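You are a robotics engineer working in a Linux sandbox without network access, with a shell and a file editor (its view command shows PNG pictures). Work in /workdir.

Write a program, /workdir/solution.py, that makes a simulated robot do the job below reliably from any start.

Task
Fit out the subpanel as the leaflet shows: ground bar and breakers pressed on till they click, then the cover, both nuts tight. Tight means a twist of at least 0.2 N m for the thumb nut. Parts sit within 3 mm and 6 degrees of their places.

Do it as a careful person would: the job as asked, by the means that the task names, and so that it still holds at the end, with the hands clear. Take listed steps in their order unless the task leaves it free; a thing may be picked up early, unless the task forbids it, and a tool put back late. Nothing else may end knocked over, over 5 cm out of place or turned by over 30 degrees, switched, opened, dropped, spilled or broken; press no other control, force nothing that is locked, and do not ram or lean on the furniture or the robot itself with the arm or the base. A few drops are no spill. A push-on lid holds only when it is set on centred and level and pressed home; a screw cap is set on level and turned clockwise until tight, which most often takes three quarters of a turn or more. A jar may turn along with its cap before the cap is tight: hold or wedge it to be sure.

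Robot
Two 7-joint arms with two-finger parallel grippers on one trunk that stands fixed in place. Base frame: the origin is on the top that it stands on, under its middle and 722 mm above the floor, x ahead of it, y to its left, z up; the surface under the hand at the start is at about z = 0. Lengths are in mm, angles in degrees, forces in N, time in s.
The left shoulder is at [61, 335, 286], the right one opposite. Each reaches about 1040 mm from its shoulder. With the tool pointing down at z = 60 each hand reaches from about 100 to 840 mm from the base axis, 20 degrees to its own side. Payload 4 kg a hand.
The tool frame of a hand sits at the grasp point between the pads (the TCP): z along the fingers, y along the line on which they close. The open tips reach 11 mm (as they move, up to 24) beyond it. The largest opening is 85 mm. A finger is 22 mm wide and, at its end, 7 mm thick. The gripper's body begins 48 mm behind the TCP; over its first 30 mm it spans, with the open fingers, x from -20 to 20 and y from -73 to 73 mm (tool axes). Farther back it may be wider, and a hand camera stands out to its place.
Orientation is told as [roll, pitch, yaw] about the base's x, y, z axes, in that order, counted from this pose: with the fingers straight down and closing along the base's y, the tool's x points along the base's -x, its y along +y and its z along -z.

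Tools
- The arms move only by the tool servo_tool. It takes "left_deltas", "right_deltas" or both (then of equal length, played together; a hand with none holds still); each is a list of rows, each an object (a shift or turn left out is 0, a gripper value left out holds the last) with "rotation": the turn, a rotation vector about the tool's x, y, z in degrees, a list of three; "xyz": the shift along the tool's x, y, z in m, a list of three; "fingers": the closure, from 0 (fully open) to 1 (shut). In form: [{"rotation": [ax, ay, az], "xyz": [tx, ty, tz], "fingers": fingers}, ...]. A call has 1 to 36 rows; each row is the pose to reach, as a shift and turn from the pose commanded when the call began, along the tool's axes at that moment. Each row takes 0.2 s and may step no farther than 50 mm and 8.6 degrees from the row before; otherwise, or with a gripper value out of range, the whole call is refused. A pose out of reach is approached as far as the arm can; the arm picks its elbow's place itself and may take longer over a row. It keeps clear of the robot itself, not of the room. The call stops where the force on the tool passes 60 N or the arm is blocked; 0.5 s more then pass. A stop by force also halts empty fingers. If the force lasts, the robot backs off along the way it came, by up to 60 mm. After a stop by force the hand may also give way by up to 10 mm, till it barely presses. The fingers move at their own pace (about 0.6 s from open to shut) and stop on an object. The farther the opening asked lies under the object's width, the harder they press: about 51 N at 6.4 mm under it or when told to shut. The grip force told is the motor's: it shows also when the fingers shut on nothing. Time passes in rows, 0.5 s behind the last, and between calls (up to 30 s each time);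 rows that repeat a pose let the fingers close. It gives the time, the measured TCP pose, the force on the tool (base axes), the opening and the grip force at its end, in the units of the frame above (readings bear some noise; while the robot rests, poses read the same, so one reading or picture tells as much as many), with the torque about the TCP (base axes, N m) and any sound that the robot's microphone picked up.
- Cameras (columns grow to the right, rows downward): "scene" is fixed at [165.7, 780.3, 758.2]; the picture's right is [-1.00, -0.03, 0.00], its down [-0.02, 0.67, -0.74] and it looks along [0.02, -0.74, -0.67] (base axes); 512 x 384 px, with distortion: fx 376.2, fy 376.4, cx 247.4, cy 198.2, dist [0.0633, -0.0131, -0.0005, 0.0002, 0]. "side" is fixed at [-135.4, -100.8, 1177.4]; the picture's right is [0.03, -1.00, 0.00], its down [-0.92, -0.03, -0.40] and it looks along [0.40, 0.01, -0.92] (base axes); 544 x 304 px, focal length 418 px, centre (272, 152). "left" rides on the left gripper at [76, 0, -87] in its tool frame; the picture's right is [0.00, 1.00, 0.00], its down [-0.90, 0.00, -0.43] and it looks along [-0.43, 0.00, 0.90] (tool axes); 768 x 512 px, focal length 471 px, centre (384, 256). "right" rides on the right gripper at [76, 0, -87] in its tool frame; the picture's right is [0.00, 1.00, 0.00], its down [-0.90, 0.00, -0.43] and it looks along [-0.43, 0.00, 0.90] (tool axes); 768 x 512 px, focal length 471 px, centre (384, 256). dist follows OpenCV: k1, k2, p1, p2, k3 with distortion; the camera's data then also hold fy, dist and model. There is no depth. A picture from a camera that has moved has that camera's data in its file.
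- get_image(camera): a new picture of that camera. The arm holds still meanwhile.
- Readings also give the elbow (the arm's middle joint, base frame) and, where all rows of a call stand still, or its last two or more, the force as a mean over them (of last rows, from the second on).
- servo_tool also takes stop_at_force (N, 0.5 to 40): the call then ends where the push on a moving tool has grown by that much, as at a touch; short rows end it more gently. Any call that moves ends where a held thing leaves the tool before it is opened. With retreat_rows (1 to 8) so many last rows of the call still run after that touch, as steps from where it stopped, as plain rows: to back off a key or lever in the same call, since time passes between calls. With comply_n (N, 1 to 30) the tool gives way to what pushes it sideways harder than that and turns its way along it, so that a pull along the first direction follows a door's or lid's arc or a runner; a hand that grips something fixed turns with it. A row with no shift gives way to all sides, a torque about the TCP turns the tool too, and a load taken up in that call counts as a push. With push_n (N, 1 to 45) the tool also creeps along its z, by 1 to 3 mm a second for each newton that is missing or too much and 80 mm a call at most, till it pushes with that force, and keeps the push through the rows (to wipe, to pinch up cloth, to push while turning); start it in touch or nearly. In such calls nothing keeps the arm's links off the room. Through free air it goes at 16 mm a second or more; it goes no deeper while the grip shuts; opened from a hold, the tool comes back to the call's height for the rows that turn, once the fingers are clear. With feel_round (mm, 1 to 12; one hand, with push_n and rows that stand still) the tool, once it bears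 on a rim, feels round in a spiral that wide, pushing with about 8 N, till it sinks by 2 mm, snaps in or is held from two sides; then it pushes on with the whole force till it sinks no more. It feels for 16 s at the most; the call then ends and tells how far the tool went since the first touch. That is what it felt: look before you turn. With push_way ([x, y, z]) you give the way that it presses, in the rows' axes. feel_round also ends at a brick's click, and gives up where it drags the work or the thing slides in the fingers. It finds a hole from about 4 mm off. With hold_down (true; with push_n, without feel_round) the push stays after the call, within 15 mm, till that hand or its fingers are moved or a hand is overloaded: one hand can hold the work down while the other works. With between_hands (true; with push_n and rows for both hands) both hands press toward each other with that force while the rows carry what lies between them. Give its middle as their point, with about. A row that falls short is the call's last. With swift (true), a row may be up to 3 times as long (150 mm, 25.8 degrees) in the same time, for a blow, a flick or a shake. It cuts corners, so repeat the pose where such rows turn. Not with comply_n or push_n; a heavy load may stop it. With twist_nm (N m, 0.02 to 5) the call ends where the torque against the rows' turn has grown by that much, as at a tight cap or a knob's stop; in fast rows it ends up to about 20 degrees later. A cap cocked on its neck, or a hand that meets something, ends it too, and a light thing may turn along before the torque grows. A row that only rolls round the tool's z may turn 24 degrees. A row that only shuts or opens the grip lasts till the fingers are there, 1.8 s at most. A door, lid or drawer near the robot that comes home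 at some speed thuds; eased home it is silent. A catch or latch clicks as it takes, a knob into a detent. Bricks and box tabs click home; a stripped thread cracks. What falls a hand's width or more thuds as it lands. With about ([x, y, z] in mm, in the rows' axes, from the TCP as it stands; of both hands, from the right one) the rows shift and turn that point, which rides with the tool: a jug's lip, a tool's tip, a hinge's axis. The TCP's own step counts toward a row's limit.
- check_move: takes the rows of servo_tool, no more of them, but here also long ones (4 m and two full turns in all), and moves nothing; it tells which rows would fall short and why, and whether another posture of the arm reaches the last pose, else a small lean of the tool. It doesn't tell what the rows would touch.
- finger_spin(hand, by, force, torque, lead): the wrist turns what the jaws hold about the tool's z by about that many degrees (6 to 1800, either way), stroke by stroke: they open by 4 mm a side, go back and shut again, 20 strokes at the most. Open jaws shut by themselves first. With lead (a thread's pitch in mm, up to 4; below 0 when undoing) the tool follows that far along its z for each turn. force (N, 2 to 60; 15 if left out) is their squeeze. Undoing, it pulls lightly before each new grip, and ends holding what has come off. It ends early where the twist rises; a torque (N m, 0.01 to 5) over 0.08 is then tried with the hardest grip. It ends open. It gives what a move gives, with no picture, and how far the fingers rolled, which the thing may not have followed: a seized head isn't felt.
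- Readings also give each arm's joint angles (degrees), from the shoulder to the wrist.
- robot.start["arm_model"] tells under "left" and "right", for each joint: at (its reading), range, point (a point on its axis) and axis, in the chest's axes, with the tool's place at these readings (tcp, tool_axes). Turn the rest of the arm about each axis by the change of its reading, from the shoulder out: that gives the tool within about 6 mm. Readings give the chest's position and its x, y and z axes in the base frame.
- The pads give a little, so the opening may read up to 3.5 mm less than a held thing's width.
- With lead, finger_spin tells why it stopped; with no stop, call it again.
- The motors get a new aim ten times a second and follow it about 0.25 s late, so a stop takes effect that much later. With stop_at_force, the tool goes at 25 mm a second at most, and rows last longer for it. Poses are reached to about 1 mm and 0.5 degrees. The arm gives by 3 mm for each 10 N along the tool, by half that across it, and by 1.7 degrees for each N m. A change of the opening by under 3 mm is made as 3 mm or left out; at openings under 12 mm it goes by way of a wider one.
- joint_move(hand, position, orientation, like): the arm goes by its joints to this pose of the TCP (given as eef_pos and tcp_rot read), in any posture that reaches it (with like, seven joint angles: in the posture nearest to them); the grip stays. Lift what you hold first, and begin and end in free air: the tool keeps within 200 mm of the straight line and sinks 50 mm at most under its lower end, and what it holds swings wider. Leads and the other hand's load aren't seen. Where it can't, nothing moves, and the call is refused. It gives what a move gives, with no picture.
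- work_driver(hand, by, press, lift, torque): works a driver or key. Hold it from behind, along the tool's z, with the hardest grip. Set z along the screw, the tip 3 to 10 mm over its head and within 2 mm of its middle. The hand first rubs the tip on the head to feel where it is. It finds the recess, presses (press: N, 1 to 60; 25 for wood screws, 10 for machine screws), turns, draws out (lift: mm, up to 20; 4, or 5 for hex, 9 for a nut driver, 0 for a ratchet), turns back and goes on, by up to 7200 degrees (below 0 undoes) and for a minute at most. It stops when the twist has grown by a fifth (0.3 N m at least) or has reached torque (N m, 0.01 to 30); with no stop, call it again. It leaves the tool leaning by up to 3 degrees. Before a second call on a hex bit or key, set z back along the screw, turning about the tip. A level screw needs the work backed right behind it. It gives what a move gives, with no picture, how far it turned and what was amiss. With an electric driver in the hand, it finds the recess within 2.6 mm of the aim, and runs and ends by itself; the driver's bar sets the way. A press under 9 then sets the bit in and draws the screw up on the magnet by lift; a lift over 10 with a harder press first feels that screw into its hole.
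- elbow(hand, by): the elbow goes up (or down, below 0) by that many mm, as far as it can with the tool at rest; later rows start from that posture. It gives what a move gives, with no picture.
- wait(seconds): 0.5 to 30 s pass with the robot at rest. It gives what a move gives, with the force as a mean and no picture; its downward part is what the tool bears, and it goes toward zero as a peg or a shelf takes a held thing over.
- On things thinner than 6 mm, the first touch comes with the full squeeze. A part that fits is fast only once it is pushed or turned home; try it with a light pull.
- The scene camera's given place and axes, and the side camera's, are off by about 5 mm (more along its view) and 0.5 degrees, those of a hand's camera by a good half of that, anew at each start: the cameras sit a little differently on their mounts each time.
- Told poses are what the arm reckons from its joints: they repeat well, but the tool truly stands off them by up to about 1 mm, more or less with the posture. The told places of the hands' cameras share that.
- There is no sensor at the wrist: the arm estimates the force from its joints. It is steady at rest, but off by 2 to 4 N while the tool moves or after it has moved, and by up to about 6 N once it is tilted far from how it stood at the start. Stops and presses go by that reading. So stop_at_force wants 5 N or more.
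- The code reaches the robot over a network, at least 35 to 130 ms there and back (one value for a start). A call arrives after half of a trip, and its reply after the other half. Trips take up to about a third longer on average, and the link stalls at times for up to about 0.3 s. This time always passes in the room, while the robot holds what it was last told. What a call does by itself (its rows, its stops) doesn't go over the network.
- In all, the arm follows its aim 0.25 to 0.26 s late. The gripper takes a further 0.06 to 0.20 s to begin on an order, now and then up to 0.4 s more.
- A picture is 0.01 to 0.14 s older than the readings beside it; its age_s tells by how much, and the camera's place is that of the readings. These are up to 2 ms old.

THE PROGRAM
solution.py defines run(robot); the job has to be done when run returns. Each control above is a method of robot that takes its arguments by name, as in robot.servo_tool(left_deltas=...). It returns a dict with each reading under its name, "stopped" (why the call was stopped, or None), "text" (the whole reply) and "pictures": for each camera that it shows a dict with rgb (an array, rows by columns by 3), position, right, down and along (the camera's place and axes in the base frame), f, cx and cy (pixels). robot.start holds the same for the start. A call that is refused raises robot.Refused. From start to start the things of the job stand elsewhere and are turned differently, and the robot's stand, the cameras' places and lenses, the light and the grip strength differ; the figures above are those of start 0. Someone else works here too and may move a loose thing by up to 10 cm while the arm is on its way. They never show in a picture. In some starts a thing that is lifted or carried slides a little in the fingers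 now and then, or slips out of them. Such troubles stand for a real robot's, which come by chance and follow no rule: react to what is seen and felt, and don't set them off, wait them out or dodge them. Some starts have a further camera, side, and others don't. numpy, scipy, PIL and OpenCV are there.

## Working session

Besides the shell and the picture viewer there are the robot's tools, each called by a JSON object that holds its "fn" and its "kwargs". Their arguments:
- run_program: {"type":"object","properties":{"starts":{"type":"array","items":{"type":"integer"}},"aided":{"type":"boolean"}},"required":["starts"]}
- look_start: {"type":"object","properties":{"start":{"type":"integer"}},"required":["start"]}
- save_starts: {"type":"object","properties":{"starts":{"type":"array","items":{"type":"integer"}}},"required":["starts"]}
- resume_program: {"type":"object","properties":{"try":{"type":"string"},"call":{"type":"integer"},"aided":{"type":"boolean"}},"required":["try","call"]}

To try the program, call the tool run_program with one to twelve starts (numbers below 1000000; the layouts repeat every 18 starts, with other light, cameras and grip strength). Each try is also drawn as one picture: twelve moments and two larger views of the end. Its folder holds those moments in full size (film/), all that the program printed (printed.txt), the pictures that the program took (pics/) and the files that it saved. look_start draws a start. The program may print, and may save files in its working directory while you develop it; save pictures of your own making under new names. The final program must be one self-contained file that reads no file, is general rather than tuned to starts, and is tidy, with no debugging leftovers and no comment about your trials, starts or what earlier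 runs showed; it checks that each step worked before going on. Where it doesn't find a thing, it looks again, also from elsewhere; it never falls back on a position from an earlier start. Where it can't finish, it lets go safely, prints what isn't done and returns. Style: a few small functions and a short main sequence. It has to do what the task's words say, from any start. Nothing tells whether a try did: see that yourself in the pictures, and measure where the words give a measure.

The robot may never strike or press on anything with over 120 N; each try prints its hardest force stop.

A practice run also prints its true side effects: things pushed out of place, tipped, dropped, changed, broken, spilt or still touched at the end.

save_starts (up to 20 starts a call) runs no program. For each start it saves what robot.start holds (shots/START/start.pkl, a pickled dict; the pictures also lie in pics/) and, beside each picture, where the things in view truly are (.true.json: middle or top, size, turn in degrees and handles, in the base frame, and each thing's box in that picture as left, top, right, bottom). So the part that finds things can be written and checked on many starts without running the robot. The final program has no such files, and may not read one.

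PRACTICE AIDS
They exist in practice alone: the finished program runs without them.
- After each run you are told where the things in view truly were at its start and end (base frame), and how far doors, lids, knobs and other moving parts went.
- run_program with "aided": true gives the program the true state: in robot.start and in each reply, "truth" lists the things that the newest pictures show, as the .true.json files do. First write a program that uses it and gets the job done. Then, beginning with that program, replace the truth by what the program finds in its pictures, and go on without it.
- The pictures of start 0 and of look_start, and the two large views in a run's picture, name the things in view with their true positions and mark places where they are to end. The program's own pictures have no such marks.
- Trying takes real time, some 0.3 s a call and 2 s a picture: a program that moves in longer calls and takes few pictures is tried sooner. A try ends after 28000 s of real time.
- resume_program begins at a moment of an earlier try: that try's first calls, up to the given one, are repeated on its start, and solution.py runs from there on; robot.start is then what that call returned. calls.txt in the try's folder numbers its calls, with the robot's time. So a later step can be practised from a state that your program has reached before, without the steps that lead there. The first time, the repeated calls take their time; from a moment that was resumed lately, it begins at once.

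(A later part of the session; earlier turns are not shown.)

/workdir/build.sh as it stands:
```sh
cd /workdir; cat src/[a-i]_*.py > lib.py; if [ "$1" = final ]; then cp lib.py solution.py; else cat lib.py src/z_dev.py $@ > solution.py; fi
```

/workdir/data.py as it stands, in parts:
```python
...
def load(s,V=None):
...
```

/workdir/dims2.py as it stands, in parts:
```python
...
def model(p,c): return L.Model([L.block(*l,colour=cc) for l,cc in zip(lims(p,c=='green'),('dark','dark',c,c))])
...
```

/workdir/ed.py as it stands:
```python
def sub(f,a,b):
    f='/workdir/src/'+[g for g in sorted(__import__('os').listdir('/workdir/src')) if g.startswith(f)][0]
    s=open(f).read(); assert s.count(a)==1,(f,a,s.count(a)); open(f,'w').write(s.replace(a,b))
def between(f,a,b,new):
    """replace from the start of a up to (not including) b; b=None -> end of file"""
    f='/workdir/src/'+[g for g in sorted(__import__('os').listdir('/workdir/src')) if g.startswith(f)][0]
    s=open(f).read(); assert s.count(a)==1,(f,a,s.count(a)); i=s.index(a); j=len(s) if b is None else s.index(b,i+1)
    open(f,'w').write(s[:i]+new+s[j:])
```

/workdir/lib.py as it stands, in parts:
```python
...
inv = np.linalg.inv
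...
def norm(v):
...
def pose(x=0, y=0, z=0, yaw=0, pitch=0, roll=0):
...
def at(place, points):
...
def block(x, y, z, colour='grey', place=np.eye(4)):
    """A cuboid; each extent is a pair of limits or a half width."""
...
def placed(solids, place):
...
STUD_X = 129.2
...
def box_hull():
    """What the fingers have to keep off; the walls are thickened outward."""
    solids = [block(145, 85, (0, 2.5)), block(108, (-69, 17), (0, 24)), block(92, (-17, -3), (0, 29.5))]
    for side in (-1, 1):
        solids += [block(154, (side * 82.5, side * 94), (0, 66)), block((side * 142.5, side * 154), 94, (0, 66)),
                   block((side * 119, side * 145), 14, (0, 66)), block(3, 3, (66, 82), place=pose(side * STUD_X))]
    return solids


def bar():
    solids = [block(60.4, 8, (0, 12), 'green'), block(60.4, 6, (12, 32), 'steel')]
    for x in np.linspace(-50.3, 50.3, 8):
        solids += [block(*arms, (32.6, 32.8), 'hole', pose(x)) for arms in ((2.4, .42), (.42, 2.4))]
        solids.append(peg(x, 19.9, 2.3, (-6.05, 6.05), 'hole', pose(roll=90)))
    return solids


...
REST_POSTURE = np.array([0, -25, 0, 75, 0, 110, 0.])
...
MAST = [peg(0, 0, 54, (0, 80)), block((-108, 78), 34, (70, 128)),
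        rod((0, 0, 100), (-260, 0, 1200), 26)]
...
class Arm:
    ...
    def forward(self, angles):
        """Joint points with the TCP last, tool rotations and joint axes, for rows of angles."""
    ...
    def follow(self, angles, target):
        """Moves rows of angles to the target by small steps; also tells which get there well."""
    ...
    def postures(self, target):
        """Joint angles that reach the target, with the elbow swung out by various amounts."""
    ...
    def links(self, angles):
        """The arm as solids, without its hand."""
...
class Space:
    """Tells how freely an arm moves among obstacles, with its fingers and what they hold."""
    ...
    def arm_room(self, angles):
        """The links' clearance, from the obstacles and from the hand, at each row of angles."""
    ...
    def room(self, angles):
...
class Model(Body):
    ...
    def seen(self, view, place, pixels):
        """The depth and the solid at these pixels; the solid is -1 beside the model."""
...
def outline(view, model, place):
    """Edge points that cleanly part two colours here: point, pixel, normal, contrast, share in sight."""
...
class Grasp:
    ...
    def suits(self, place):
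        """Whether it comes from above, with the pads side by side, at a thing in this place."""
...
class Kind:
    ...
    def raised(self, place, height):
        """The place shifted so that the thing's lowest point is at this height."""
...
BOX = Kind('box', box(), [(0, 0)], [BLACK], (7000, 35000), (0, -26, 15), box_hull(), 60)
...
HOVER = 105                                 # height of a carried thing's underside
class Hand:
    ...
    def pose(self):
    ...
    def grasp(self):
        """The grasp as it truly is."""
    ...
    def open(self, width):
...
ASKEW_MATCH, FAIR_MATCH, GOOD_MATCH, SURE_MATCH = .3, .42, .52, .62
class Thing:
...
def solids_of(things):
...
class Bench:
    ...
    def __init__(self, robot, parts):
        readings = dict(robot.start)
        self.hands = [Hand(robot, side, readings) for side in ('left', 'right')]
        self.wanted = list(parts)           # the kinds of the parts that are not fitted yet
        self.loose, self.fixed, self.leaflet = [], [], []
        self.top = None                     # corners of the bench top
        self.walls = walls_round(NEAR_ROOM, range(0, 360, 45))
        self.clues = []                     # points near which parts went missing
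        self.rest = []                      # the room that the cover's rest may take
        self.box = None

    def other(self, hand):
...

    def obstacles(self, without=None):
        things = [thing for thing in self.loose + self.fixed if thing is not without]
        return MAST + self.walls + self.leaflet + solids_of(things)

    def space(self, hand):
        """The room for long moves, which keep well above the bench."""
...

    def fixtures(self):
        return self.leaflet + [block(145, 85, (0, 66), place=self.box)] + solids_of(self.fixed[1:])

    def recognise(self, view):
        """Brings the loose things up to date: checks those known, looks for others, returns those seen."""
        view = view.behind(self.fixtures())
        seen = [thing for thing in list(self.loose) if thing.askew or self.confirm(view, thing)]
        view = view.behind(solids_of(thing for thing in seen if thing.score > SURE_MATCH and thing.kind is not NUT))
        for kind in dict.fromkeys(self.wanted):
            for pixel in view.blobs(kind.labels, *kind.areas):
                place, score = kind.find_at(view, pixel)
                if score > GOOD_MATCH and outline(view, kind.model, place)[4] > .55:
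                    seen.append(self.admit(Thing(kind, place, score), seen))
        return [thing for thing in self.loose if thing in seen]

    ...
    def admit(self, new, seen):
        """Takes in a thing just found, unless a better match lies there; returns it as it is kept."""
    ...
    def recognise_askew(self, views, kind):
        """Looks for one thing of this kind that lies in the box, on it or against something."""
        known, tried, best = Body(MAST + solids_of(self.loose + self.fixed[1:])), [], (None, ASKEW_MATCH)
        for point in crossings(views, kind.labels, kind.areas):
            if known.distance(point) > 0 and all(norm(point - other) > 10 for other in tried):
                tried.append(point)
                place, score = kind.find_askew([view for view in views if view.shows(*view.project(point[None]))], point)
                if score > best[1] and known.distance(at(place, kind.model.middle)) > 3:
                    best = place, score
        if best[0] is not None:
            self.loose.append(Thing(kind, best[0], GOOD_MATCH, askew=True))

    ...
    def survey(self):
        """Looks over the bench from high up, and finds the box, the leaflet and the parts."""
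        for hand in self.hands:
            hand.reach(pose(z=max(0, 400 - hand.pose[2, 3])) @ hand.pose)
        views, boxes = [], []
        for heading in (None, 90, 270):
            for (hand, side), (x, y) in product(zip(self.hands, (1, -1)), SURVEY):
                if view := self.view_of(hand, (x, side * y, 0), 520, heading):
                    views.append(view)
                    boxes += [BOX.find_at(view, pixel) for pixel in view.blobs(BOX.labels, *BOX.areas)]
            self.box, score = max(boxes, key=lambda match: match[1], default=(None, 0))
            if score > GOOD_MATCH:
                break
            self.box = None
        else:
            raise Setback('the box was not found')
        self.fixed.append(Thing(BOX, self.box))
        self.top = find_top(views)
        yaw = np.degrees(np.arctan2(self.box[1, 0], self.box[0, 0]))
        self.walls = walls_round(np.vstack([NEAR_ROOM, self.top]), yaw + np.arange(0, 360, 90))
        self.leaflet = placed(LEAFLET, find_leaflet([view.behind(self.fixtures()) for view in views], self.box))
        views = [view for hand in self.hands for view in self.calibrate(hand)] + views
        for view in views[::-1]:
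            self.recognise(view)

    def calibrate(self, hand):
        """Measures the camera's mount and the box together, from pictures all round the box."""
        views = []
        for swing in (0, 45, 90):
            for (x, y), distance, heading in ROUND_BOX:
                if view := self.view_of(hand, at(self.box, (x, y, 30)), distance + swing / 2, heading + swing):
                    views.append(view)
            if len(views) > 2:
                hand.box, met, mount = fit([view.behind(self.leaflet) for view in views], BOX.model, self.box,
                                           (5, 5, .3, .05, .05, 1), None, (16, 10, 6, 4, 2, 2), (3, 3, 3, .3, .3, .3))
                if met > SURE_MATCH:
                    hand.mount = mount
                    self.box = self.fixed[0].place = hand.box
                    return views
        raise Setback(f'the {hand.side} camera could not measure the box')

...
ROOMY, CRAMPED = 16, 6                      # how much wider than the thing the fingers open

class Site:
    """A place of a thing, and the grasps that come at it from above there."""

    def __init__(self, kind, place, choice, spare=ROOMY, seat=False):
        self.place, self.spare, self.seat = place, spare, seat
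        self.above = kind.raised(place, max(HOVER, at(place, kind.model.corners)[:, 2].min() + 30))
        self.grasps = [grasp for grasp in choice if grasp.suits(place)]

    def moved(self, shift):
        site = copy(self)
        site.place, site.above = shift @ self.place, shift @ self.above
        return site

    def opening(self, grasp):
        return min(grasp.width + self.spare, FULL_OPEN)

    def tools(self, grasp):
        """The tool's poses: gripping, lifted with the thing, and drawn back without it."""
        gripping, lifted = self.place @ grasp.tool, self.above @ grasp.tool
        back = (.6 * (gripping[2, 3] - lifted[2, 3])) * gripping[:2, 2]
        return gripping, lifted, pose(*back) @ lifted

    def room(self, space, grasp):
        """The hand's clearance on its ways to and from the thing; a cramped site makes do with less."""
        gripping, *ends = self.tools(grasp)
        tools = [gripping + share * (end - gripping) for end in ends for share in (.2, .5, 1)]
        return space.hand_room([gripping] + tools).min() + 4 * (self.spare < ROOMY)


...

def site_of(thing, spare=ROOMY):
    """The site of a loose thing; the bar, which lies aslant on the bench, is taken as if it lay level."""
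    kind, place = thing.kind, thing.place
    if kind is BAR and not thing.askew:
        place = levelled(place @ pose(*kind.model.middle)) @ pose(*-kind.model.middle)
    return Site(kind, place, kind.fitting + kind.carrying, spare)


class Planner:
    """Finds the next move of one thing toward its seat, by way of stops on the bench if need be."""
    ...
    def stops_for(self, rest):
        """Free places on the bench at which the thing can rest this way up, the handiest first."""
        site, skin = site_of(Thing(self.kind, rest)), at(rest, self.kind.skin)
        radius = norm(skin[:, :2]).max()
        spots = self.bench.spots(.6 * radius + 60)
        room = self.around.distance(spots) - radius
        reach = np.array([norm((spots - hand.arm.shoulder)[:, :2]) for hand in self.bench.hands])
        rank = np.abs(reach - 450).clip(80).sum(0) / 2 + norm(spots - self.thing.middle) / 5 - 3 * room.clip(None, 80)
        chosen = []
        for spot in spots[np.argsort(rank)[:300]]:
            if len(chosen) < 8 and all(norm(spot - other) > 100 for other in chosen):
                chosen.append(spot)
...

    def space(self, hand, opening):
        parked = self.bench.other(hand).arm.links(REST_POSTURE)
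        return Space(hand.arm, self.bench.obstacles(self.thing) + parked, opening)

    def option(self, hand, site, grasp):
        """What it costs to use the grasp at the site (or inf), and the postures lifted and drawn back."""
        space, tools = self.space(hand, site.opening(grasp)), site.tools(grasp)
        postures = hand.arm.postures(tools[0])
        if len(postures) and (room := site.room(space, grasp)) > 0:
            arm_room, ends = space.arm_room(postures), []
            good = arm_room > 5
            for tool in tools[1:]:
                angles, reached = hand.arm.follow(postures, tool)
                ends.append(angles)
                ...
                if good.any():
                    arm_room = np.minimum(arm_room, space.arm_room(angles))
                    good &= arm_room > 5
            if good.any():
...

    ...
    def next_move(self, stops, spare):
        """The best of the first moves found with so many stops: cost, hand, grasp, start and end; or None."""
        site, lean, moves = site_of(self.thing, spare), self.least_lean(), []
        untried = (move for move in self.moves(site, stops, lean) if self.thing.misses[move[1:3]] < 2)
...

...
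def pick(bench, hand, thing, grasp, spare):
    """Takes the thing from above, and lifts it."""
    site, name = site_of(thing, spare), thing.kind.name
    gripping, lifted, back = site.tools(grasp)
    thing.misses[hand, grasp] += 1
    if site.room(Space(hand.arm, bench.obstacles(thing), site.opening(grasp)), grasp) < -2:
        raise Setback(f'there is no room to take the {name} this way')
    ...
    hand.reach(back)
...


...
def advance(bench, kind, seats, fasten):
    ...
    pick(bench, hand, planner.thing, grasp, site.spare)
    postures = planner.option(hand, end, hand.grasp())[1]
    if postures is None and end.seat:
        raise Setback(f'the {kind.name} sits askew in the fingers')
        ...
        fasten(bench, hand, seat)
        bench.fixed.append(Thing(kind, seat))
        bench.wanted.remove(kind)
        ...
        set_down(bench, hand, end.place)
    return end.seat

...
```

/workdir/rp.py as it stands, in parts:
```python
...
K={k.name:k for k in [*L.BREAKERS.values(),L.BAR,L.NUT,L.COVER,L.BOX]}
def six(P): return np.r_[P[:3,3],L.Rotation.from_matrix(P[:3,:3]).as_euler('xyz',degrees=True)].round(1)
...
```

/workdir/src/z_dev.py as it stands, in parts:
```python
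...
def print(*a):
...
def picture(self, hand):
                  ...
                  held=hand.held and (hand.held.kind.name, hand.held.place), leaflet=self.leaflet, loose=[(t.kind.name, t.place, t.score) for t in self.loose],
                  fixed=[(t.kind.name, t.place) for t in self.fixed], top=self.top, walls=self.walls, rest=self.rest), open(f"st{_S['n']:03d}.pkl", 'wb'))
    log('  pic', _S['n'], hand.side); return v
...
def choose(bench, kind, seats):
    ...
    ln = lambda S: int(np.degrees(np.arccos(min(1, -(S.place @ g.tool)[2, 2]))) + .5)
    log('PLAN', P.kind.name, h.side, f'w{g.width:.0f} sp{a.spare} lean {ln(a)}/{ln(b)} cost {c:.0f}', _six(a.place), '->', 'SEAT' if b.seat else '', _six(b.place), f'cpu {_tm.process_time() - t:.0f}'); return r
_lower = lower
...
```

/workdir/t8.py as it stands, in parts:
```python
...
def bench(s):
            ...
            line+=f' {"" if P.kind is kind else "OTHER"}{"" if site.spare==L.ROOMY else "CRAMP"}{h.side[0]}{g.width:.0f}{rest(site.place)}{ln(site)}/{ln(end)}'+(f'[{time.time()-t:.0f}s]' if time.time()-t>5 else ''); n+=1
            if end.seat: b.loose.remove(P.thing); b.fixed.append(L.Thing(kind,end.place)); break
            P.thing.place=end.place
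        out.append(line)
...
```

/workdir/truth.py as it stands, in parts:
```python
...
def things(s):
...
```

View /workdir/shots/12/pics/000_side.png

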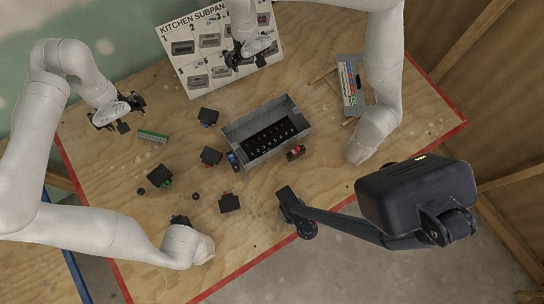

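```bash
cd /workdir && cat > t23.py <<'EOF'
from t8 import *
from truth import things
for s in range(18):
    d=list(pickle.load(open(f'sv/sv{s}.pkl','rb'))); ch=False
    for t in things(s):
        if 'breaker' in t['name']:
            i=min(range(len(d[5])),key=lambda i:L.norm(L.at(d[5][i][1],K[d[5][i][0]].model.middle)[:2]-t['centre'][:2]))
            n,P=d[5][i]; up=P[2,2]>.9
            if up!=(t['tilt']==0):
                print(s,n,t['centre'],t['tilt']); d[5][i]=(n,L.pose(*t['centre'][:2],0,t['yaw'])); ch=True
    if ch: pickle.dump(tuple(d),open(f'sv/sv{s}.pkl','wb'))
b=bench(16); t=[t for t in b.loose if t.kind is L.BAR][0]; P=L.Planner(b,t,[]); site=L.site_of(t)
for h in b.hands:
  for g in site.grasps:
    sp=P.space(h,site.opening(g)); tools=site.tools(g); po=h.arm.postures(tools[0])
    if len(po) and site.room(sp,g)>0:
        print(h.side,g.lean,six(tools[0])); print(po.round(), sp.arm_room(po).round())
        pts=h.arm.forward(po)[0]; print('elbow',pts[:,3].round().tolist(),'wrist',pts[0,5].round())
        for tool in tools[1:]:
            a,ok=h.arm.follow(po,tool); print(six(tool),a.round().tolist(),ok,sp.arm_room(a).round())
print(b.hands[0].arm.low,b.hands[0].arm.high, b.hands[0].arm.forward(L.REST_POSTURE[None])[0][0].round())
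EOF
python3 t23.py 2>&1 | grep -v Gimbal
```

```text
0 20 A breaker [270.0, -8.0, 37.0] 0
7 20 A breaker [260.0, 181.0, 37.0] 0
12 15 A breaker [263.0, 85.0, 37.0] 0
left 150 [ 198.   439.3   28.5 -180.   -30.  -106.5]
[[ -33.   43.   30.  133.  -37.   47. -158.]
 [ -76.   45.  -29.  131.   14.   37.  143.]
 [ -15.   55.   59.  133.  -51.   64. -136.]
 [ -93.   58.  -56.  130.   41.   49.  110.]] [  8. -32.   8. -99.]
elbow [[299.0, 494.0, 591.0], [125.0, 617.0, 587.0], [394.0, 429.0, 521.0], [34.0, 684.0, 512.0]] wrist [242. 588. 297.]
[ 198.   439.3  133.9 -180.   -30.  -106.5] [[-24.0, 26.0, 41.0, 129.0, -22.0, 64.0, -171.0], [-85.0, 28.0, -40.0, 127.0, 4.0, 58.0, 148.0], [-5.0, 39.0, 73.0, 130.0, -33.0, 75.0, -150.0], [-102.0, 46.0, -72.0, 127.0, 25.0, 64.0, 118.0]] [False  True  True  True] [  8.   8.   8. -34.]
[ 207.   469.6  133.9 -180.   -30.  -106.5] [[-27.0, 29.0, 40.0, 124.0, -23.0, 67.0, -170.0], [-85.0, 31.0, -39.0, 122.0, 6.0, 61.0, 148.0], [-10.0, 42.0, 70.0, 124.0, -33.0, 78.0, -150.0], [-102.0, 48.0, -70.0, 121.0, 26.0, 68.0, 120.0]] [False  True  True  True] [-23. -23. -23. -43.]
left 150 [198.  439.3  28.5 180.   30.   73.5]
[[-55.  40.   0. 132. -15.  38.  -4.]
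 [-33.  43.  30. 133. -37.  47.  22.]
 [-76.  45. -29. 131.  14.  37. -37.]
 [-15.  55.  59. 133. -51.  64.  44.]
 [-93.  58. -56. 130.  41.  49. -70.]] [  8.   8. -32.   8. -99.]
elbow [[212.0, 555.0, 608.0], [299.0, 494.0, 591.0], [124.0, 617.0, 587.0], [394.0, 429.0, 521.0], [34.0, 684.0, 512.0]] wrist [242. 588. 297.]
[198.  439.3 133.9 180.   30.   73.5] [[-52.0, 22.0, 3.0, 128.0, -12.0, 59.0, -9.0], [-24.0, 26.0, 41.0, 129.0, -22.0, 64.0, 9.0], [-85.0, 28.0, -40.0, 127.0, 4.0, 58.0, -32.0], [-5.0, 39.0, 73.0, 130.0, -33.0, 75.0, 30.0], [-102.0, 46.0, -72.0, 127.0, 25.0, 64.0, -62.0]] [ True  True  True  True  True] [  8.   8.   8.   8. -34.]
[207.  469.6 133.9 180.   30.   73.5] [[-53.0, 25.0, 4.0, 123.0, -11.0, 62.0, -8.0], [-27.0, 29.0, 40.0, 124.0, -23.0, 67.0, 10.0], [-85.0, 31.0, -39.0, 122.0, 6.0, 61.0, -32.0], [-10.0, 42.0, 70.0, 124.0, -33.0, 78.0, 30.0], [-102.0, 48.0, -70.0, 121.0, 26.0, 68.0, -60.0]] [ True  True  True  True  True] [-23. -23. -23. -23. -43.]
left 135 [ 200.1  446.4   27.  -180.   -45.  -106.5]
[[ -40.   53.   25.  119.  -29.   63. -163.]
 [ -76.   54.  -25.  118.    7.   54.  153.]
 [ -24.   63.   52.  120.  -43.   77. -142.]
 [ -92.   66.  -50.  117.   29.   62.  126.]] [ -61.  -75.  -61. -126.]
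elbow [[312.0, 553.0, 539.0], [137.0, 661.0, 534.0], [403.0, 488.0, 471.0], [42.0, 711.0, 463.0]] wrist [262. 656. 246.]
[ 200.1  446.4  132.4 -180.   -45.  -106.5] [[-37.0, 37.0, 31.0, 119.0, -21.0, 77.0, -170.0], [-80.0, 39.0, -30.0, 117.0, 1.0, 70.0, 154.0], [-18.0, 49.0, 61.0, 120.0, -31.0, 87.0, -149.0], [-97.0, 53.0, -61.0, 117.0, 18.0, 74.0, 128.0]] [False  True  True  True] [-61. -61. -61. -76.]
[ 212.8  489.3  132.4 -180.   -45.  -106.5] [[-39.0, 41.0, 31.0, 111.0, -21.0, 82.0, -169.0], [-79.0, 42.0, -29.0, 109.0, 2.0, 75.0, 155.0], [-23.0, 52.0, 60.0, 111.0, -31.0, 92.0, -150.0], [-96.0, 55.0, -59.0, 108.0, 19.0, 80.0, 131.0]] [False  True  True  True] [-104. -104. -104. -104.]
right 165 [193.  422.4  28.2 180.  -15.   73.5]
[[ 81.  68.  -0.  43.   2.  54.  -8.]
 [ 74.  70. -21.  42.  26.  56. -18.]
 [ 87.  69.  21.  43. -22.  55.   2.]
 [ 68.  75. -47.  42.  54.  62. -27.]
 [ 95.  73.  47.  44. -49.  62.  12.]] [ -7.  -6. -13.  -6. -21.]
elbow [[129.0, 55.0, 441.0], [173.0, 49.0, 431.0], [84.0, 63.0, 435.0], [218.0, 43.0, 399.0], [35.0, 73.0, 406.0]] wrist [171. 346. 327.]
[193.  422.4 133.6 180.  -15.   73.5] [[81.0, 63.0, -0.0, 36.0, 2.0, 67.0, -8.0], [75.0, 64.0, -23.0, 35.0, 25.0, 68.0, -15.0], [87.0, 63.0, 23.0, 37.0, -20.0, 68.0, 0.0], [70.0, 69.0, -49.0, 35.0, 51.0, 73.0, -23.0], [93.0, 66.0, 50.0, 37.0, -47.0, 73.0, 8.0]] [ True  True  True  True  True] [5. 5. 5. 5. 5.]
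[188.4 406.7 133.6 180.  -15.   73.5] [[81.0, 59.0, -0.0, 43.0, 2.0, 63.0, -8.0], [74.0, 61.0, -23.0, 43.0, 25.0, 64.0, -17.0], [88.0, 60.0, 23.0, 44.0, -20.0, 64.0, 1.0], [67.0, 66.0, -50.0, 42.0, 51.0, 71.0, -26.0], [96.0, 64.0, 50.0, 45.0, -46.0, 70.0, 11.0]] [ True  True  True  True  True] [-2. -2. -2. -2. -2.]
[-167. -121. -167.   20. -167.   12. -167.] [167. 121. 167. 143. 167. 113. 167.] [[  60.  330.  157.]
 [  60.  336.  286.]
 [ -29.  342.  476.]
 [-118.  336.  667.]
 [  42.  329.  801.]
 [ 123.  329.  869.]
 [ 180.  329.  712.]
 [ 229.  329.  578.]]
```

```bash
cd /workdir && cat > e.py <<'EOF'
from ed import *
sub('b','''def bar():''','''CLOSED_BOX = [block(145, 85, (0, 66))] + [block(3, 3, (66, 82), place=pose(side * STUD_X)) for side in (-1, 1)]


def bar():''')
sub('b','''    solids = [block(145, 85, (0, 2.5)), block(108, (-69, 17), (0, 24)), block(92, (-17, -3), (0, 29.5))]
''','''    solids = [block(145, 85, (0, 2.5)), block(108, (-69, 17), (0, 24)), block(92, (-17, -3), (0, 29.5))]
''')
sub('b','''"""What the fingers have to keep off; the walls are thickened outward."""''','''"""What the fingers have to keep off inside the box; the walls are thickened outward."""''')
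sub('g','''    def obstacles(self, without=None):
        things = [thing for thing in self.loose + self.fixed if thing is not without]
        return MAST + self.walls + self.leaflet + solids_of(things)
''','''    def fixtures(self, inside=False):
        box = [] if self.box is None else placed(BOX.hull if inside else CLOSED_BOX, self.box)
        return self.leaflet + box + solids_of(self.fitted)

    def obstacles(self, without=None, inside=False):
        loose = solids_of(thing for thing in self.loose if thing is not without)
        return MAST + self.walls + self.fixtures(inside) + loose
''')
between('g','''    def fixtures(self):''','''    def recognise(self''','')
sub('g','self.loose, self.fixed, self.leaflet = [], [], []','self.loose, self.fitted, self.leaflet = [], [], []')
sub('g','self.loose + self.fixed[1:]','self.loose + self.fitted')
sub('g','''        self.fixed.append(Thing(BOX, self.box))
''','')
sub('g','self.box = self.fixed[0].place = hand.box','self.box = hand.box')
between('h','class Site:','    def moved(','''class Site:
    """A place of a thing, inside the box or not, and the grasps that come at it from above there."""

    def __init__(self, kind, place, choice, spare=ROOMY, inside=False):
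        self.place, self.spare, self.inside = place, spare, inside
        self.above = kind.raised(place, max(HOVER, at(place, kind.model.corners)[:, 2].min() + 30))
        self.grasps = [grasp for grasp in choice if grasp.suits(place)]
        self.thrift = spare < ROOMY         # a cramped site makes do with smaller margins

''')
sub('h','''"""The hand's clearance on its ways to and from the thing; a cramped site makes do with less."""''','''"""The hand's clearance on its ways to and from the thing."""''')
sub('h','4 * (self.spare < ROOMY)','4 * self.thrift')
sub('h','return Site(kind, place, kind.fitting + kind.carrying, spare)','return Site(kind, place, kind.fitting + kind.carrying, spare, thing.askew)')
sub('h','''    def space(self, hand, opening):
        parked = self.bench.other(hand).arm.links(REST_POSTURE)
        return Space(hand.arm, self.bench.obstacles(self.thing) + parked, opening)
''','''    def space(self, hand, opening, inside):
        parked = self.bench.other(hand).arm.links(REST_POSTURE)
        return Space(hand.arm, self.bench.obstacles(self.thing, inside) + parked, opening)
''')
sub('h','self.space(hand, site.opening(grasp)), site','self.space(hand, site.opening(grasp), site.inside), site')
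sub('h','''            arm_room, ends = space.arm_room(postures), []
            good = arm_room > 5
''','''            arm_room, ends, needed = space.arm_room(postures), [], 5 - 13 * site.thrift
            good = arm_room > needed
''')
sub('h','good &= arm_room > 5','good &= arm_room > needed')
sub('i','bench.obstacles(thing), site.opening','bench.obstacles(thing, site.inside), site.opening')
sub('i','''    postures = planner.option(hand, end, hand.grasp())[1]
    if postures is None and end.seat:''','''    postures, seated = planner.option(hand, end, hand.grasp())[1], end in planner.seats
    if postures is None and seated:''')
sub('i','''    if end.seat:
''','''    if seated:
''')
sub('i','return end.seat','return seated')
sub('i','bench.fixed.append','bench.fitted.append')
sub('z','self.fixed]','self.fitted]')
sub('z',"if b.seat else","if b.inside else")
EOF
python3 e.py; grep -n "fixed\|\.seat\b" src/*.py rp.py t8.py t2[0-3].py| cut -c1-170; cat rp.py
```

```text
src/z_dev.py:42:                  fixed=[(t.kind.name, t.place) for t in self.fitted], top=self.top, walls=self.walls, rest=self.rest), open(f"st{_S['n']:03d}.pkl", 'wb')
rp.py:18:        b.loose=[L.Thing(K[n_],p,sc) for n_,p,sc in st['loose']]; b.fixed=[L.Thing(K[n_],p) for n_,p in st['fixed']]
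t8.py:8:    b.fixed=[L.Thing(L.BOX,b.box)]; b.loose=[L.Thing(K[n],P) for n,P in loose]
t8.py:22:            if end.seat: b.loose.remove(P.thing); b.fixed.append(L.Thing(kind,end.place)); break
"""Replay helper: state + view for picture n of a run."""
import pickle,glob,json,numpy as np,cv2,os,re
import lib as L
from data import draw,FakeRobot,PAL
np.set_printoptions(suppress=True,linewidth=200,precision=2)
K={k.name:k for k in [*L.BREAKERS.values(),L.BAR,L.NUT,L.COVER,L.BOX]}
def six(P): return np.r_[P[:3,3],L.Rotation.from_matrix(P[:3,:3]).as_euler('xyz',degrees=True)].round(1)
class Run:
    def __init__(s,name):
        s.dir=glob.glob(f'/workdir/runs/{name}')[0]; s.start=int(s.dir.split('start')[-1].split('_')[0])
        s.pics=[f for f in sorted(glob.glob(s.dir+'/pics/*.png'),key=lambda f:int(os.path.basename(f).split('_')[0])) if not os.path.basename(f).startswith('000')]
        s.robot=FakeRobot(s.start)
        s.bench=L.Bench(s.robot,[k for k,_,_ in L.STEPS])
    def state(s,n): return pickle.load(open(f'{s.dir}/st{n:03d}.pkl','rb'))
    def view(s,n):
        st=s.state(n); b=s.bench; b.hands[0].readings.update(st['readings'])
        h=[h for h in b.hands if h.side==st['side']][0]; h.mount=st['mount']; h.box=st['hbox']; b.box=st['box']; b.leaflet=st['leaflet']
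        b.loose=[L.Thing(K[n_],p,sc) for n_,p,sc in st['loose']]; b.fixed=[L.Thing(K[n_],p) for n_,p in st['fixed']]
        h.held=st['held'] and L.Thing(K[st['held'][0]],st['held'][1])
        f=s.pics[n-1]; assert st['side'] in f,(f,st['side'])
        pic=dict(st['cam']) if 'cam' in st else json.load(open(f[:-3]+'json')); pic['rgb']=cv2.imread(f)[...,::-1].copy()
        v=L.View(pic,h,L.MAST+b.other(h).solids()+h.arm.links(h.angles)[:3]+L.placed(L.fingers(h.width),h.pose)); v.rgb=pic['rgb']; v.file=f
        return v
def with_room(r):
    _,_,r.bench.top,r.bench.walls,r.bench.rest,_=pickle.load(open(f'/workdir/sv/sv{r.start%18}.pkl','rb')); return r
def P6(x): return L.frame(L.Rotation.from_euler('xyz',x[3:],degrees=True).as_matrix(),x[:3])
```

```bash
cd /workdir && sed -i "s/b.fixed=\[L.Thing(K\[n_\],p) for n_,p in st\['fixed'\]\]/b.fitted=[L.Thing(K[n_],p) for n_,p in st['fixed'] if n_!='box']/" rp.py && sed -i 's/b.fixed=\[L.Thing(L.BOX,b.box)\]; //; s/if end.seat: b.loose.remove(P.thing); b.fixed.append/if end in P.seats: b.loose.remove(P.thing); b.fitted.append/' t8.py && sh build.sh && (python3 t8.py 16 0 > /tmp/a.txt 2>&1 &  python3 t8.py 12 7 > /tmp/b.txt 2>&1; wait); cat /tmp/a.txt /tmp/b.txt
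```

```text
16 68s 22 moves grou: CRAMPr32+y15/15[21s] l32+y45/45[9s] l12+x45/45 r12+z0/0 | 40 A: l72+x45/45 l42+z0/0 | 20 A: r72+x60/30 l42+z0/0 | 20 A: l72+x45/45 r42+z0/0 | 20 A: r48+x15/15[7s] l72+x45/45 r42+z0/0 | 15 A: r72+x30/60 r42+z0/0 | 15 A: l72+x45/45 l42+z0/0 | 15 A: l72+x30/60 l42+z0/0 | cove: r12+z4/0 | thum: r26+z0/0 | thum: l26+z0/0
0 52s 22 moves grou: l32+y30/60[16s] l12-x45/45 l12+z0/0 | 40 A: l72+x45/45 l42+z0/0 | 20 A: r72+z45/45 l42+z0/0 | 20 A: r48+x15/15[12s] l72+x30/60 l42+z0/0 | 20 A: l48+x15/15 l72+x30/60 l42+z0/0 | 15 A: l72+x45/45 l42+z0/0 | 15 A: l72+x45/45 l42+z0/0 | 15 A: l72+x45/45 l42+z0/0 | cove: r12+z0/0 | thum: r26+z0/0 | thum: l26+z0/0
12 30s 19 moves grou: l32+y45/45 l12-x30/60 l12+z0/0 | 40 A: r72+x30/60 l42+z0/0 | 20 A: l42+z0/0 | 20 A: r72+x30/60 l42+z0/0 | 20 A: l72+x45/45 l42+z0/0 | 15 A: r42+z0/0 | 15 A: l72+x45/45 l42+z0/0 | 15 A: l72+x0/0 l72+x30/60 l42+z0/0 | cove: r12+z4/0 | thum: r26+z0/0 | thum: l26+z0/0
7 103s 21 moves grou: l32+y45/45[32s] l12-x30/60 l12+z0/0 | 40 A: l72+x45/45 l42+z0/0 | 20 A: r42+z0/0 | 20 A: l72+x45/45 l42+z0/0 | 20 A: l48+x15/15[8s] l72+x60/30 l42+z0/0 | 15 A: l72+x45/45 l42+z0/0 | 15 A: l72+x60/30 l42+z0/0 | 15 A: l72+x0/0[39s] l72+x45/45 l42+z0/0 | cove: l12+z0/0 | thum: r26+z0/0 | thum: l26+z0/0
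```

```bash
cd /workdir && (timeout 560 python3 mock.py 12 > /tmp/a.txt 2>&1 & timeout 560 python3 mock.py 14 .03 .02 > /tmp/b.txt 2>&1; wait); cat /tmp/a.txt /tmp/b.txt; for s in 12 14; do grep -E "PRINT|PLAN|INSPECT|ASKEW|END|Trace" /tmp/mock/m_start$s/log.txt | cut -c1-170; done
```

```text
The subpanel is fitted out. 1316.583791284424
fixed 10 [('grou', [-0.2, 49.9, 4.0]), ('40 A', [-77.7, -26.1, 17.2]), ('20 A', [-39.6, -26.0, 17.1]), ('20 A', [-11.1, -26.0, 17.2]), ('20 A', [36.5, -26.0, 17.1]), ('15 A', [14.4, -25.8, 17.2]), ('15 A', [61.9, -26.0, 17.2]), ('15 A', [87.2, -25.9, 17.2]), ('thum', [-129.2, 0.0, 68.0]), ('thum', [129.3, 0.2, 68.0])]
MOCK moved 20 A breaker
MOCK moved 20 A breaker
MOCK drop 20 A breaker [419.  23.  37.] 640.9064303504015
MOCK drop 20 A breaker [508.  15.  40.] 658.8368136271228
MOCK moved thumb nut
Stopped: the 20 A breaker could not be fitted. Not fitted: 20 A breaker, 15 A breaker, 15 A breaker, 15 A breaker, cover, thumb nut, thumb nut. 720.670202846415
fixed 4 [('grou', [0.2, 50.0, 4.1]), ('40 A', [-77.6, -25.9, 17.2]), ('20 A', [-39.7, -25.9, 17.2]), ('20 A', [-14.3, -25.9, 17.2])]
   159 c81 PLAN ground bar left w32 sp16 lean 30/60 cost 466 [526.6, 284.8, 7.6, 90.0, -0.0, -135.9] ->  [526.4, 240.0, 60.4, -180.0, 90.0, 0.0] cpu 4
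   202 c104 PLAN ground bar right w12 sp16 lean 45/45 cost 271 [526.4, 240.0, 60.4, -180.0, 90.0, 0.0] ->  [540.0, 390.0, 0.0, 0.0, 0.0, 90.0] cpu 1
   242 c126 PLAN ground bar left w12 sp16 lean 0/0 cost 67 [540.0, 390.0, 0.0, 0.0, 0.0, 90.0] -> SEAT [347.4, -78.3, 2.5, -0.0, 0.0, -90.0] cpu 1
   286 c151 PLAN 40 A breaker right w72 sp16 lean 30/60 cost 345 [385.0, 338.6, 24.9, 11.7, -90.0, 0.0] ->  [510.0, 390.0, 0.0, 0.0, 0.0, -90.0] cpu 2
   341 c179 PLAN 40 A breaker left w42 sp16 lean 0/0 cost 33 [510.0, 390.0, 0.0, 0.0, 0.0, -90.0] -> SEAT [271.4, -2.1, 16.0, -0.0, 0.0, -90.0] cpu 0
   381 c203 PLAN 20 A breaker left w42 sp16 lean 0/0 cost 84 [164.6, -126.3, 0.0, 0.0, 0.0, -0.3] -> SEAT [271.4, -40.2, 16.0, -0.0, 0.0, -90.0] cpu 1
   420 c226 PLAN 20 A breaker right w72 sp16 lean 30/60 cost 287 [342.8, 121.4, 12.2, -56.5, -90.0, 0.0] ->  [630.0, 240.0, 0.0, 0.0, 0.0, 180.0] cpu 2
   466 c250 PLAN 20 A breaker left w42 sp16 lean 0/0 cost 51 [630.0, 240.0, 0.0, 0.0, 0.0, 180.0] -> SEAT [271.4, -65.6, 16.0, -0.0, 0.0, -90.0] cpu 1
   512 c276 PLAN 20 A breaker left w72 sp16 lean 45/45 cost 281 [111.5, 183.0, 12.2, 162.3, -90.0, 0.0] ->  [480.0, 300.0, 0.0, 0.0, 0.0, 45.0] cpu 3
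   550 c298 PLAN 20 A breaker left w42 sp16 lean 0/0 cost 35 [480.0, 300.0, 0.0, 0.0, 0.0, 45.0] -> SEAT [271.4, -116.4, 16.0, -0.0, 0.0, -90.0] cpu 0
   584 c320 PLAN 15 A breaker right w42 sp16 lean 0/0 cost 104 [263.1, 86.2, 0.0, 0.0, 0.0, -96.3] -> SEAT [271.4, -91.0, 16.0, -0.0, 0.0, -90.0] cpu 0
   626 c345 PLAN 15 A breaker left w72 sp16 lean 45/45 cost 264 [130.9, 356.5, 12.2, 178.2, -90.0, 0.0] ->  [390.0, 240.0, 0.0, 0.0, 0.0, 45.0] cpu 2
   677 c370 PLAN 15 A breaker left w42 sp16 lean 0/0 cost 56 [390.0, 240.0, 0.0, 0.0, 0.0, 45.0] -> SEAT [271.4, -141.8, 16.0, -0.0, 0.0, -90.0] cpu 1
   711 c392 PLAN 15 A breaker left w72 sp16 lean 0/0 cost 306 [493.6, 54.6, 12.2, -45.1, -90.0, 0.0] ->  [420.0, 247.0, 12.2, 90.0, -90.0, 0.0] cpu 2
   745 c411 PLAN 15 A breaker left w72 sp16 lean 30/60 cost 254 [420.0, 247.0, 12.2, 90.0, -90.0, 0.0] ->  [420.0, 210.0, 0.0, 0.0, 0.0, 45.0] cpu 1
   789 c434 PLAN 15 A breaker left w42 sp16 lean 0/0 cost 58 [420.0, 210.0, 0.0, 0.0, 0.0, 45.0] -> SEAT [271.4, -167.2, 16.0, -0.0, 0.0, -90.0] cpu 0
   834 c459 PLAN cover right w12 sp16 lean 4/0 cost 96 [280.2, -511.7, 5.1, 3.3, 2.3, -28.1] -> SEAT [297.4, -78.3, 66.0, -0.0, 0.0, -90.0] cpu 0
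   873 c482 PLAN thumb nut right w26 sp16 lean 0/0 cost 97 [219.1, 258.6, 0.0, 0.0, 0.0, 20.1] -> SEAT [297.4, 50.9, 68.0, -0.0, 0.0, -90.0] cpu 2
  1099 c507 PLAN thumb nut left w26 sp16 lean 0/0 cost 88 [343.7, 419.2, 0.0, 0.0, 0.0, 66.1] -> SEAT [297.4, -207.5, 68.0, -0.0, 0.0, -90.0] cpu 2
  1317 c529 PRINT The subpanel is fitted out.
  1322 c531 END cpu 159.66
   147 c79 PLAN ground bar right w32 sp16 lean 30/60 cost 423 [422.8, 66.5, 7.6, 90.0, 0.0, -179.7] ->  [288.4, -71.6, 60.4, -135.0, -90.0, 0.0] cpu 3
   183 c99 PLAN ground bar left w12 sp16 lean 45/45 cost 233 [288.4, -71.6, 60.4, -135.0, -90.0, 0.0] ->  [420.0, 120.0, 0.0, 0.0, 0.0, 0.0] cpu 1
   230 c122 PLAN ground bar left w12 sp16 lean 0/0 cost 67 [420.0, 120.0, 0.0, 0.0, 0.0, 0.0] -> SEAT [622.8, -0.8, 2.5, 0.0, 0.0, -0.0] cpu 1
   272 c146 PLAN 40 A breaker right w72 sp16 lean 45/45 cost 207 [407.6, -306.6, 24.9, -108.8, -90.0, 0.0] ->  [510.0, -300.0, 0.0, 0.0, 0.0, 45.0] cpu 2
   323 c170 PLAN 40 A breaker right w42 sp16 lean 0/0 cost 16 [510.0, -300.0, 0.0, 0.0, 0.0, 45.0] -> SEAT [546.6, -76.8, 16.0, 0.0, 0.0, -0.0] cpu 0
   356 c191 PLAN 20 A breaker right w72 sp16 lean 45/45 cost 248 [278.0, -315.3, 12.2, -98.1, -90.0, 0.0] ->  [240.0, -240.0, 0.0, 0.0, 0.0, 0.0] cpu 2
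   400 c214 PLAN 20 A breaker left w42 sp16 lean 0/0 cost 70 [240.0, -240.0, 0.0, 0.0, 0.0, 0.0] -> SEAT [584.7, -76.8, 16.0, 0.0, 0.0, -0.0] cpu 1
   445 c241 PLAN 20 A breaker right w72 sp16 lean 45/45 cost 246 [129.0, -54.2, 12.2, 155.5, -90.0, 0.0] ->  [210.0, -150.0, 0.0, 0.0, 0.0, 45.0] cpu 2
   496 c266 PLAN 20 A breaker left w42 sp16 lean 0/0 cost 69 [210.0, -150.0, 0.0, 0.0, 0.0, 45.0] -> SEAT [610.1, -76.8, 16.0, 0.0, 0.0, -0.0] cpu 1
   538 c291 PLAN 20 A breaker left w48 sp16 lean 0/0 cost 309 [638.7, 103.0, 12.2, 177.0, -90.0, 0.0] ->  [183.8, -206.2, 12.2, -135.0, -90.0, 0.0] cpu 2
   577 c312 PLAN 20 A breaker right w72 sp16 lean 45/45 cost 275 [183.8, -206.2, 12.2, -135.0, -90.0, 0.0] ->  [180.0, -60.0, 0.0, 0.0, 0.0, 0.0] cpu 1
   627 c336 PLAN 20 A breaker right w42 sp16 lean 0/0 cost 59 [180.0, -60.0, 0.0, 0.0, 0.0, 0.0] -> SEAT [660.9, -76.8, 16.0, 0.0, 0.0, -0.0] cpu 0
   641 c346 PRINT Setback: the 20 A breaker slipped out.
   643 c347 INSPECT [414.0, 18.0, 222.0] 3 ['20 A']
   646 c350 PLAN 20 A breaker right w42 sp16 lean 0/0 cost 49 [418.8, 23.3, 0.0, 0.0, 0.0, -149.4] -> SEAT [660.9, -76.8, 16.0, 0.0, 0.0, -0.0] cpu 0
   659 c360 PRINT Setback: the 20 A breaker slipped out.
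   661 c361 INSPECT [483.0, 14.0, 193.0] 3 ['20 A']
   673 c369 PLAN 15 A breaker left w48 sp16 lean 0/0 cost 83 [417.5, -4.1, 12.2, 127.0, -90.0, 0.0] ->  [240.0, -187.0, 12.2, -90.0, -90.0, 0.0] cpu 3
   716 c391 PRINT Setback: no 20 A breaker can be reached.
   716 c391 INSPECT [509.0, 14.0, 37.0] 3 ['20 A']
   720 c394 PRINT Setback: no 20 A breaker can be reached.
   720 c394 INSPECT [507.0, 15.0, 37.0] 3 ['20 A']
   721 c396 PRINT Setback: no 20 A breaker can be reached.
   721 c396 PRINT Stopped: the 20 A breaker could not be fitted. Not fitted: 20 A breaker, 15 A breaker, 15 A breaker, 15 A breaker, cover, thumb nut, thumb nut.
   725 c398 END cpu 177.39
```

```bash
cd /workdir && cat > e.py <<'EOF'
from ed import *
sub('g','''    def obstacles(self, without''','''    def in_box(self, thing):
        return bool((np.abs(at(inv(self.box), thing.middle)[:2]) < (145, 85)).all())

    def obstacles(self, without''')
sub('g','''                if score > GOOD_MATCH and outline(view, kind.model, place)[4] > .55:
                    seen.append(self.admit(Thing(kind, place, score), seen))
''','''                thing = Thing(kind, place, score)
                if score > GOOD_MATCH and outline(view, kind.model, place)[4] > .55 and not self.in_box(thing):
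                    seen.append(self.admit(thing, seen))
''')
sub('h','def site_of(thing, spare=ROOMY):','def site_of(bench, thing, spare=ROOMY):')
sub('h','spare, thing.askew)','spare, bench.in_box(thing))')
sub('h','site_of(Thing(self.kind, rest))','site_of(self.bench, Thing(self.kind, rest))')
sub('h','site_of(self.thing, spare)','site_of(self.bench, self.thing, spare)')
sub('i','site_of(thing, spare)','site_of(bench, thing, spare)')
EOF
python3 e.py && sh build.sh
(timeout 400 python3 t8.py 12 > /tmp/a.txt 2>&1 & timeout 400 python3 mock.py 8 .02 .02 > /tmp/b.txt 2>&1; wait); cat /tmp/a.txt /tmp/b.txt; grep -E "PRINT|INSPECT|ASKEW|END|Trace" /tmp/mock/m_start8/log.txt | cut -c1-170
```

```text
12 27s 19 moves grou: l32+y45/45[6s] l12-x30/60 l12+z0/0 | 40 A: r72+x30/60 l42+z0/0 | 20 A: l42+z0/0 | 20 A: r72+x30/60 l42+z0/0 | 20 A: l72+x45/45 l42+z0/0 | 15 A: r42+z0/0 | 15 A: l72+x45/45 l42+z0/0 | 15 A: l72+x0/0 l72+x30/60 l42+z0/0 | cove: r12+z4/0 | thum: r26+z0/0 | thum: l26+z0/0
MOCK moved 20 A breaker
MOCK drop 20 A breaker [540. -43.  53.] 442.7646316838177
MOCK moved 15 A breaker
MOCK moved 20 A breaker
abort setbacks
fixed 2 [('grou', [-0.1, 50.1, 4.1]), ('40 A', [-77.7, -25.8, 17.2])]
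   443 c234 PRINT Setback: the 20 A breaker slipped out.
   445 c235 INSPECT [546.0, -28.0, 176.0] 3 ['20 A']
   452 c242   ASKEW 20 A 3 [550.0, -73.0, 65.0] [530.4, -7.5, 51.3, -89.0, 1.9, -163.2] 0.38
   472 c253 PRINT Setback: the fingers missed the 20 A breaker.
   473 c254 INSPECT [541.0, -43.0, 52.0] 3 ['20 A']
   486 c263   ASKEW 20 A 3 [550.0, -73.0, 65.0] [528.9, -8.4, 47.8, -88.0, -2.0, -162.9] 0.34
   505 c274 PRINT Setback: the fingers missed the 20 A breaker.
   507 c275 INSPECT [540.0, -44.0, 49.0] 3 ['20 A']
   520 c284   ASKEW 20 A 3 [550.0, -73.0, 65.0] [532.3, -6.5, 53.6, -93.6, 5.5, -164.2] 0.33
   539 c294 PRINT Setback: the fingers missed the 20 A breaker.
   541 c295 INSPECT [543.0, -42.0, 51.0] 3 ['20 A']
   554 c304   ASKEW 20 A 3 [550.0, -73.0, 65.0] [528.5, -8.4, 51.6, -88.4, -1.3, -162.1] 0.34
   573 c315 PRINT Setback: the fingers missed the 20 A breaker.
   574 c316 INSPECT [540.0, -44.0, 53.0] 3 ['20 A']
   587 c325   ASKEW 20 A 3 [550.0, -73.0, 65.0] [528.4, -8.4, 51.8, -89.1, -0.8, -162.1] 0.33
   606 c336 PRINT Setback: the fingers missed the 20 A breaker.
   607 c337 INSPECT [540.0, -44.0, 52.0] 3 ['20 A']
   620 c346   ASKEW 20 A 3 [550.0, -73.0, 65.0] [532.0, -6.7, 57.2, -94.6, 6.8, -163.9] 0.33
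   640 c356 PRINT Setback: the fingers missed the 20 A breaker.
   641 c357 INSPECT [543.0, -42.0, 54.0] 3 ['20 A']
   654 c366   ASKEW 20 A 3 [550.0, -73.0, 65.0] [529.0, -8.1, 52.0, -88.3, -0.8, -162.3] 0.34
   673 c377 PRINT Setback: the fingers missed the 20 A breaker.
   675 c378 INSPECT [540.0, -43.0, 53.0] 3 ['20 A']
   688 c387   ASKEW 20 A 3 [550.0, -73.0, 65.0] [529.0, -8.1, 51.8, -89.0, -0.8, -162.4] 0.34
   707 c398 PRINT Setback: the fingers missed the 20 A breaker.
   708 c399 INSPECT [540.0, -43.0, 53.0] 3 ['20 A']
   721 c408   ASKEW 20 A 3 [550.0, -73.0, 65.0] [532.3, -7.0, 55.1, -93.6, 6.1, -163.9] 0.33
   741 c418 PRINT Setback: the fingers missed the 20 A breaker.
   742 c419 INSPECT [543.0, -42.0, 53.0] 3 ['20 A']
   755 c428   ASKEW 20 A 3 [550.0, -73.0, 65.0] [528.5, -7.9, 52.9, -89.1, -0.8, -162.1] 0.35
   779 c440 PRINT Setback: the fingers missed the 20 A breaker.
   781 c441 INSPECT [540.0, -43.0, 53.0] 3 ['20 A']
   794 c450   ASKEW 20 A 3 [550.0, -73.0, 65.0] [529.1, -8.0, 51.5, -89.1, -0.8, -162.7] 0.34
   819 c462 PRINT Setback: the fingers missed the 20 A breaker.
   820 c463 INSPECT [540.0, -43.0, 52.0] 3 ['20 A']
   833 c472   ASKEW 20 A 3 [550.0, -73.0, 65.0] [529.1, -8.0, 51.1, -88.5, -0.2, -162.5] 0.34
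   852 c483 PRINT Setback: the fingers missed the 20 A breaker.
   853 c484 INSPECT [540.0, -43.0, 52.0] 3 ['20 A']
   866 c493   ASKEW 20 A 3 [550.0, -73.0, 65.0] [529.2, -8.1, 52.5, -89.0, -0.4, -162.9] 0.35
   891 c505 PRINT Setback: the fingers missed the 20 A breaker.
   891 c505 END cpu 345.39
```

```bash
cd /workdir && sh build.sh && rm -f STOP && python3 -c "import ast;ast.parse(open('solution.py').read())" && rm -rf src_v3 && cp -r src src_v3
```

```text
(no output)
```

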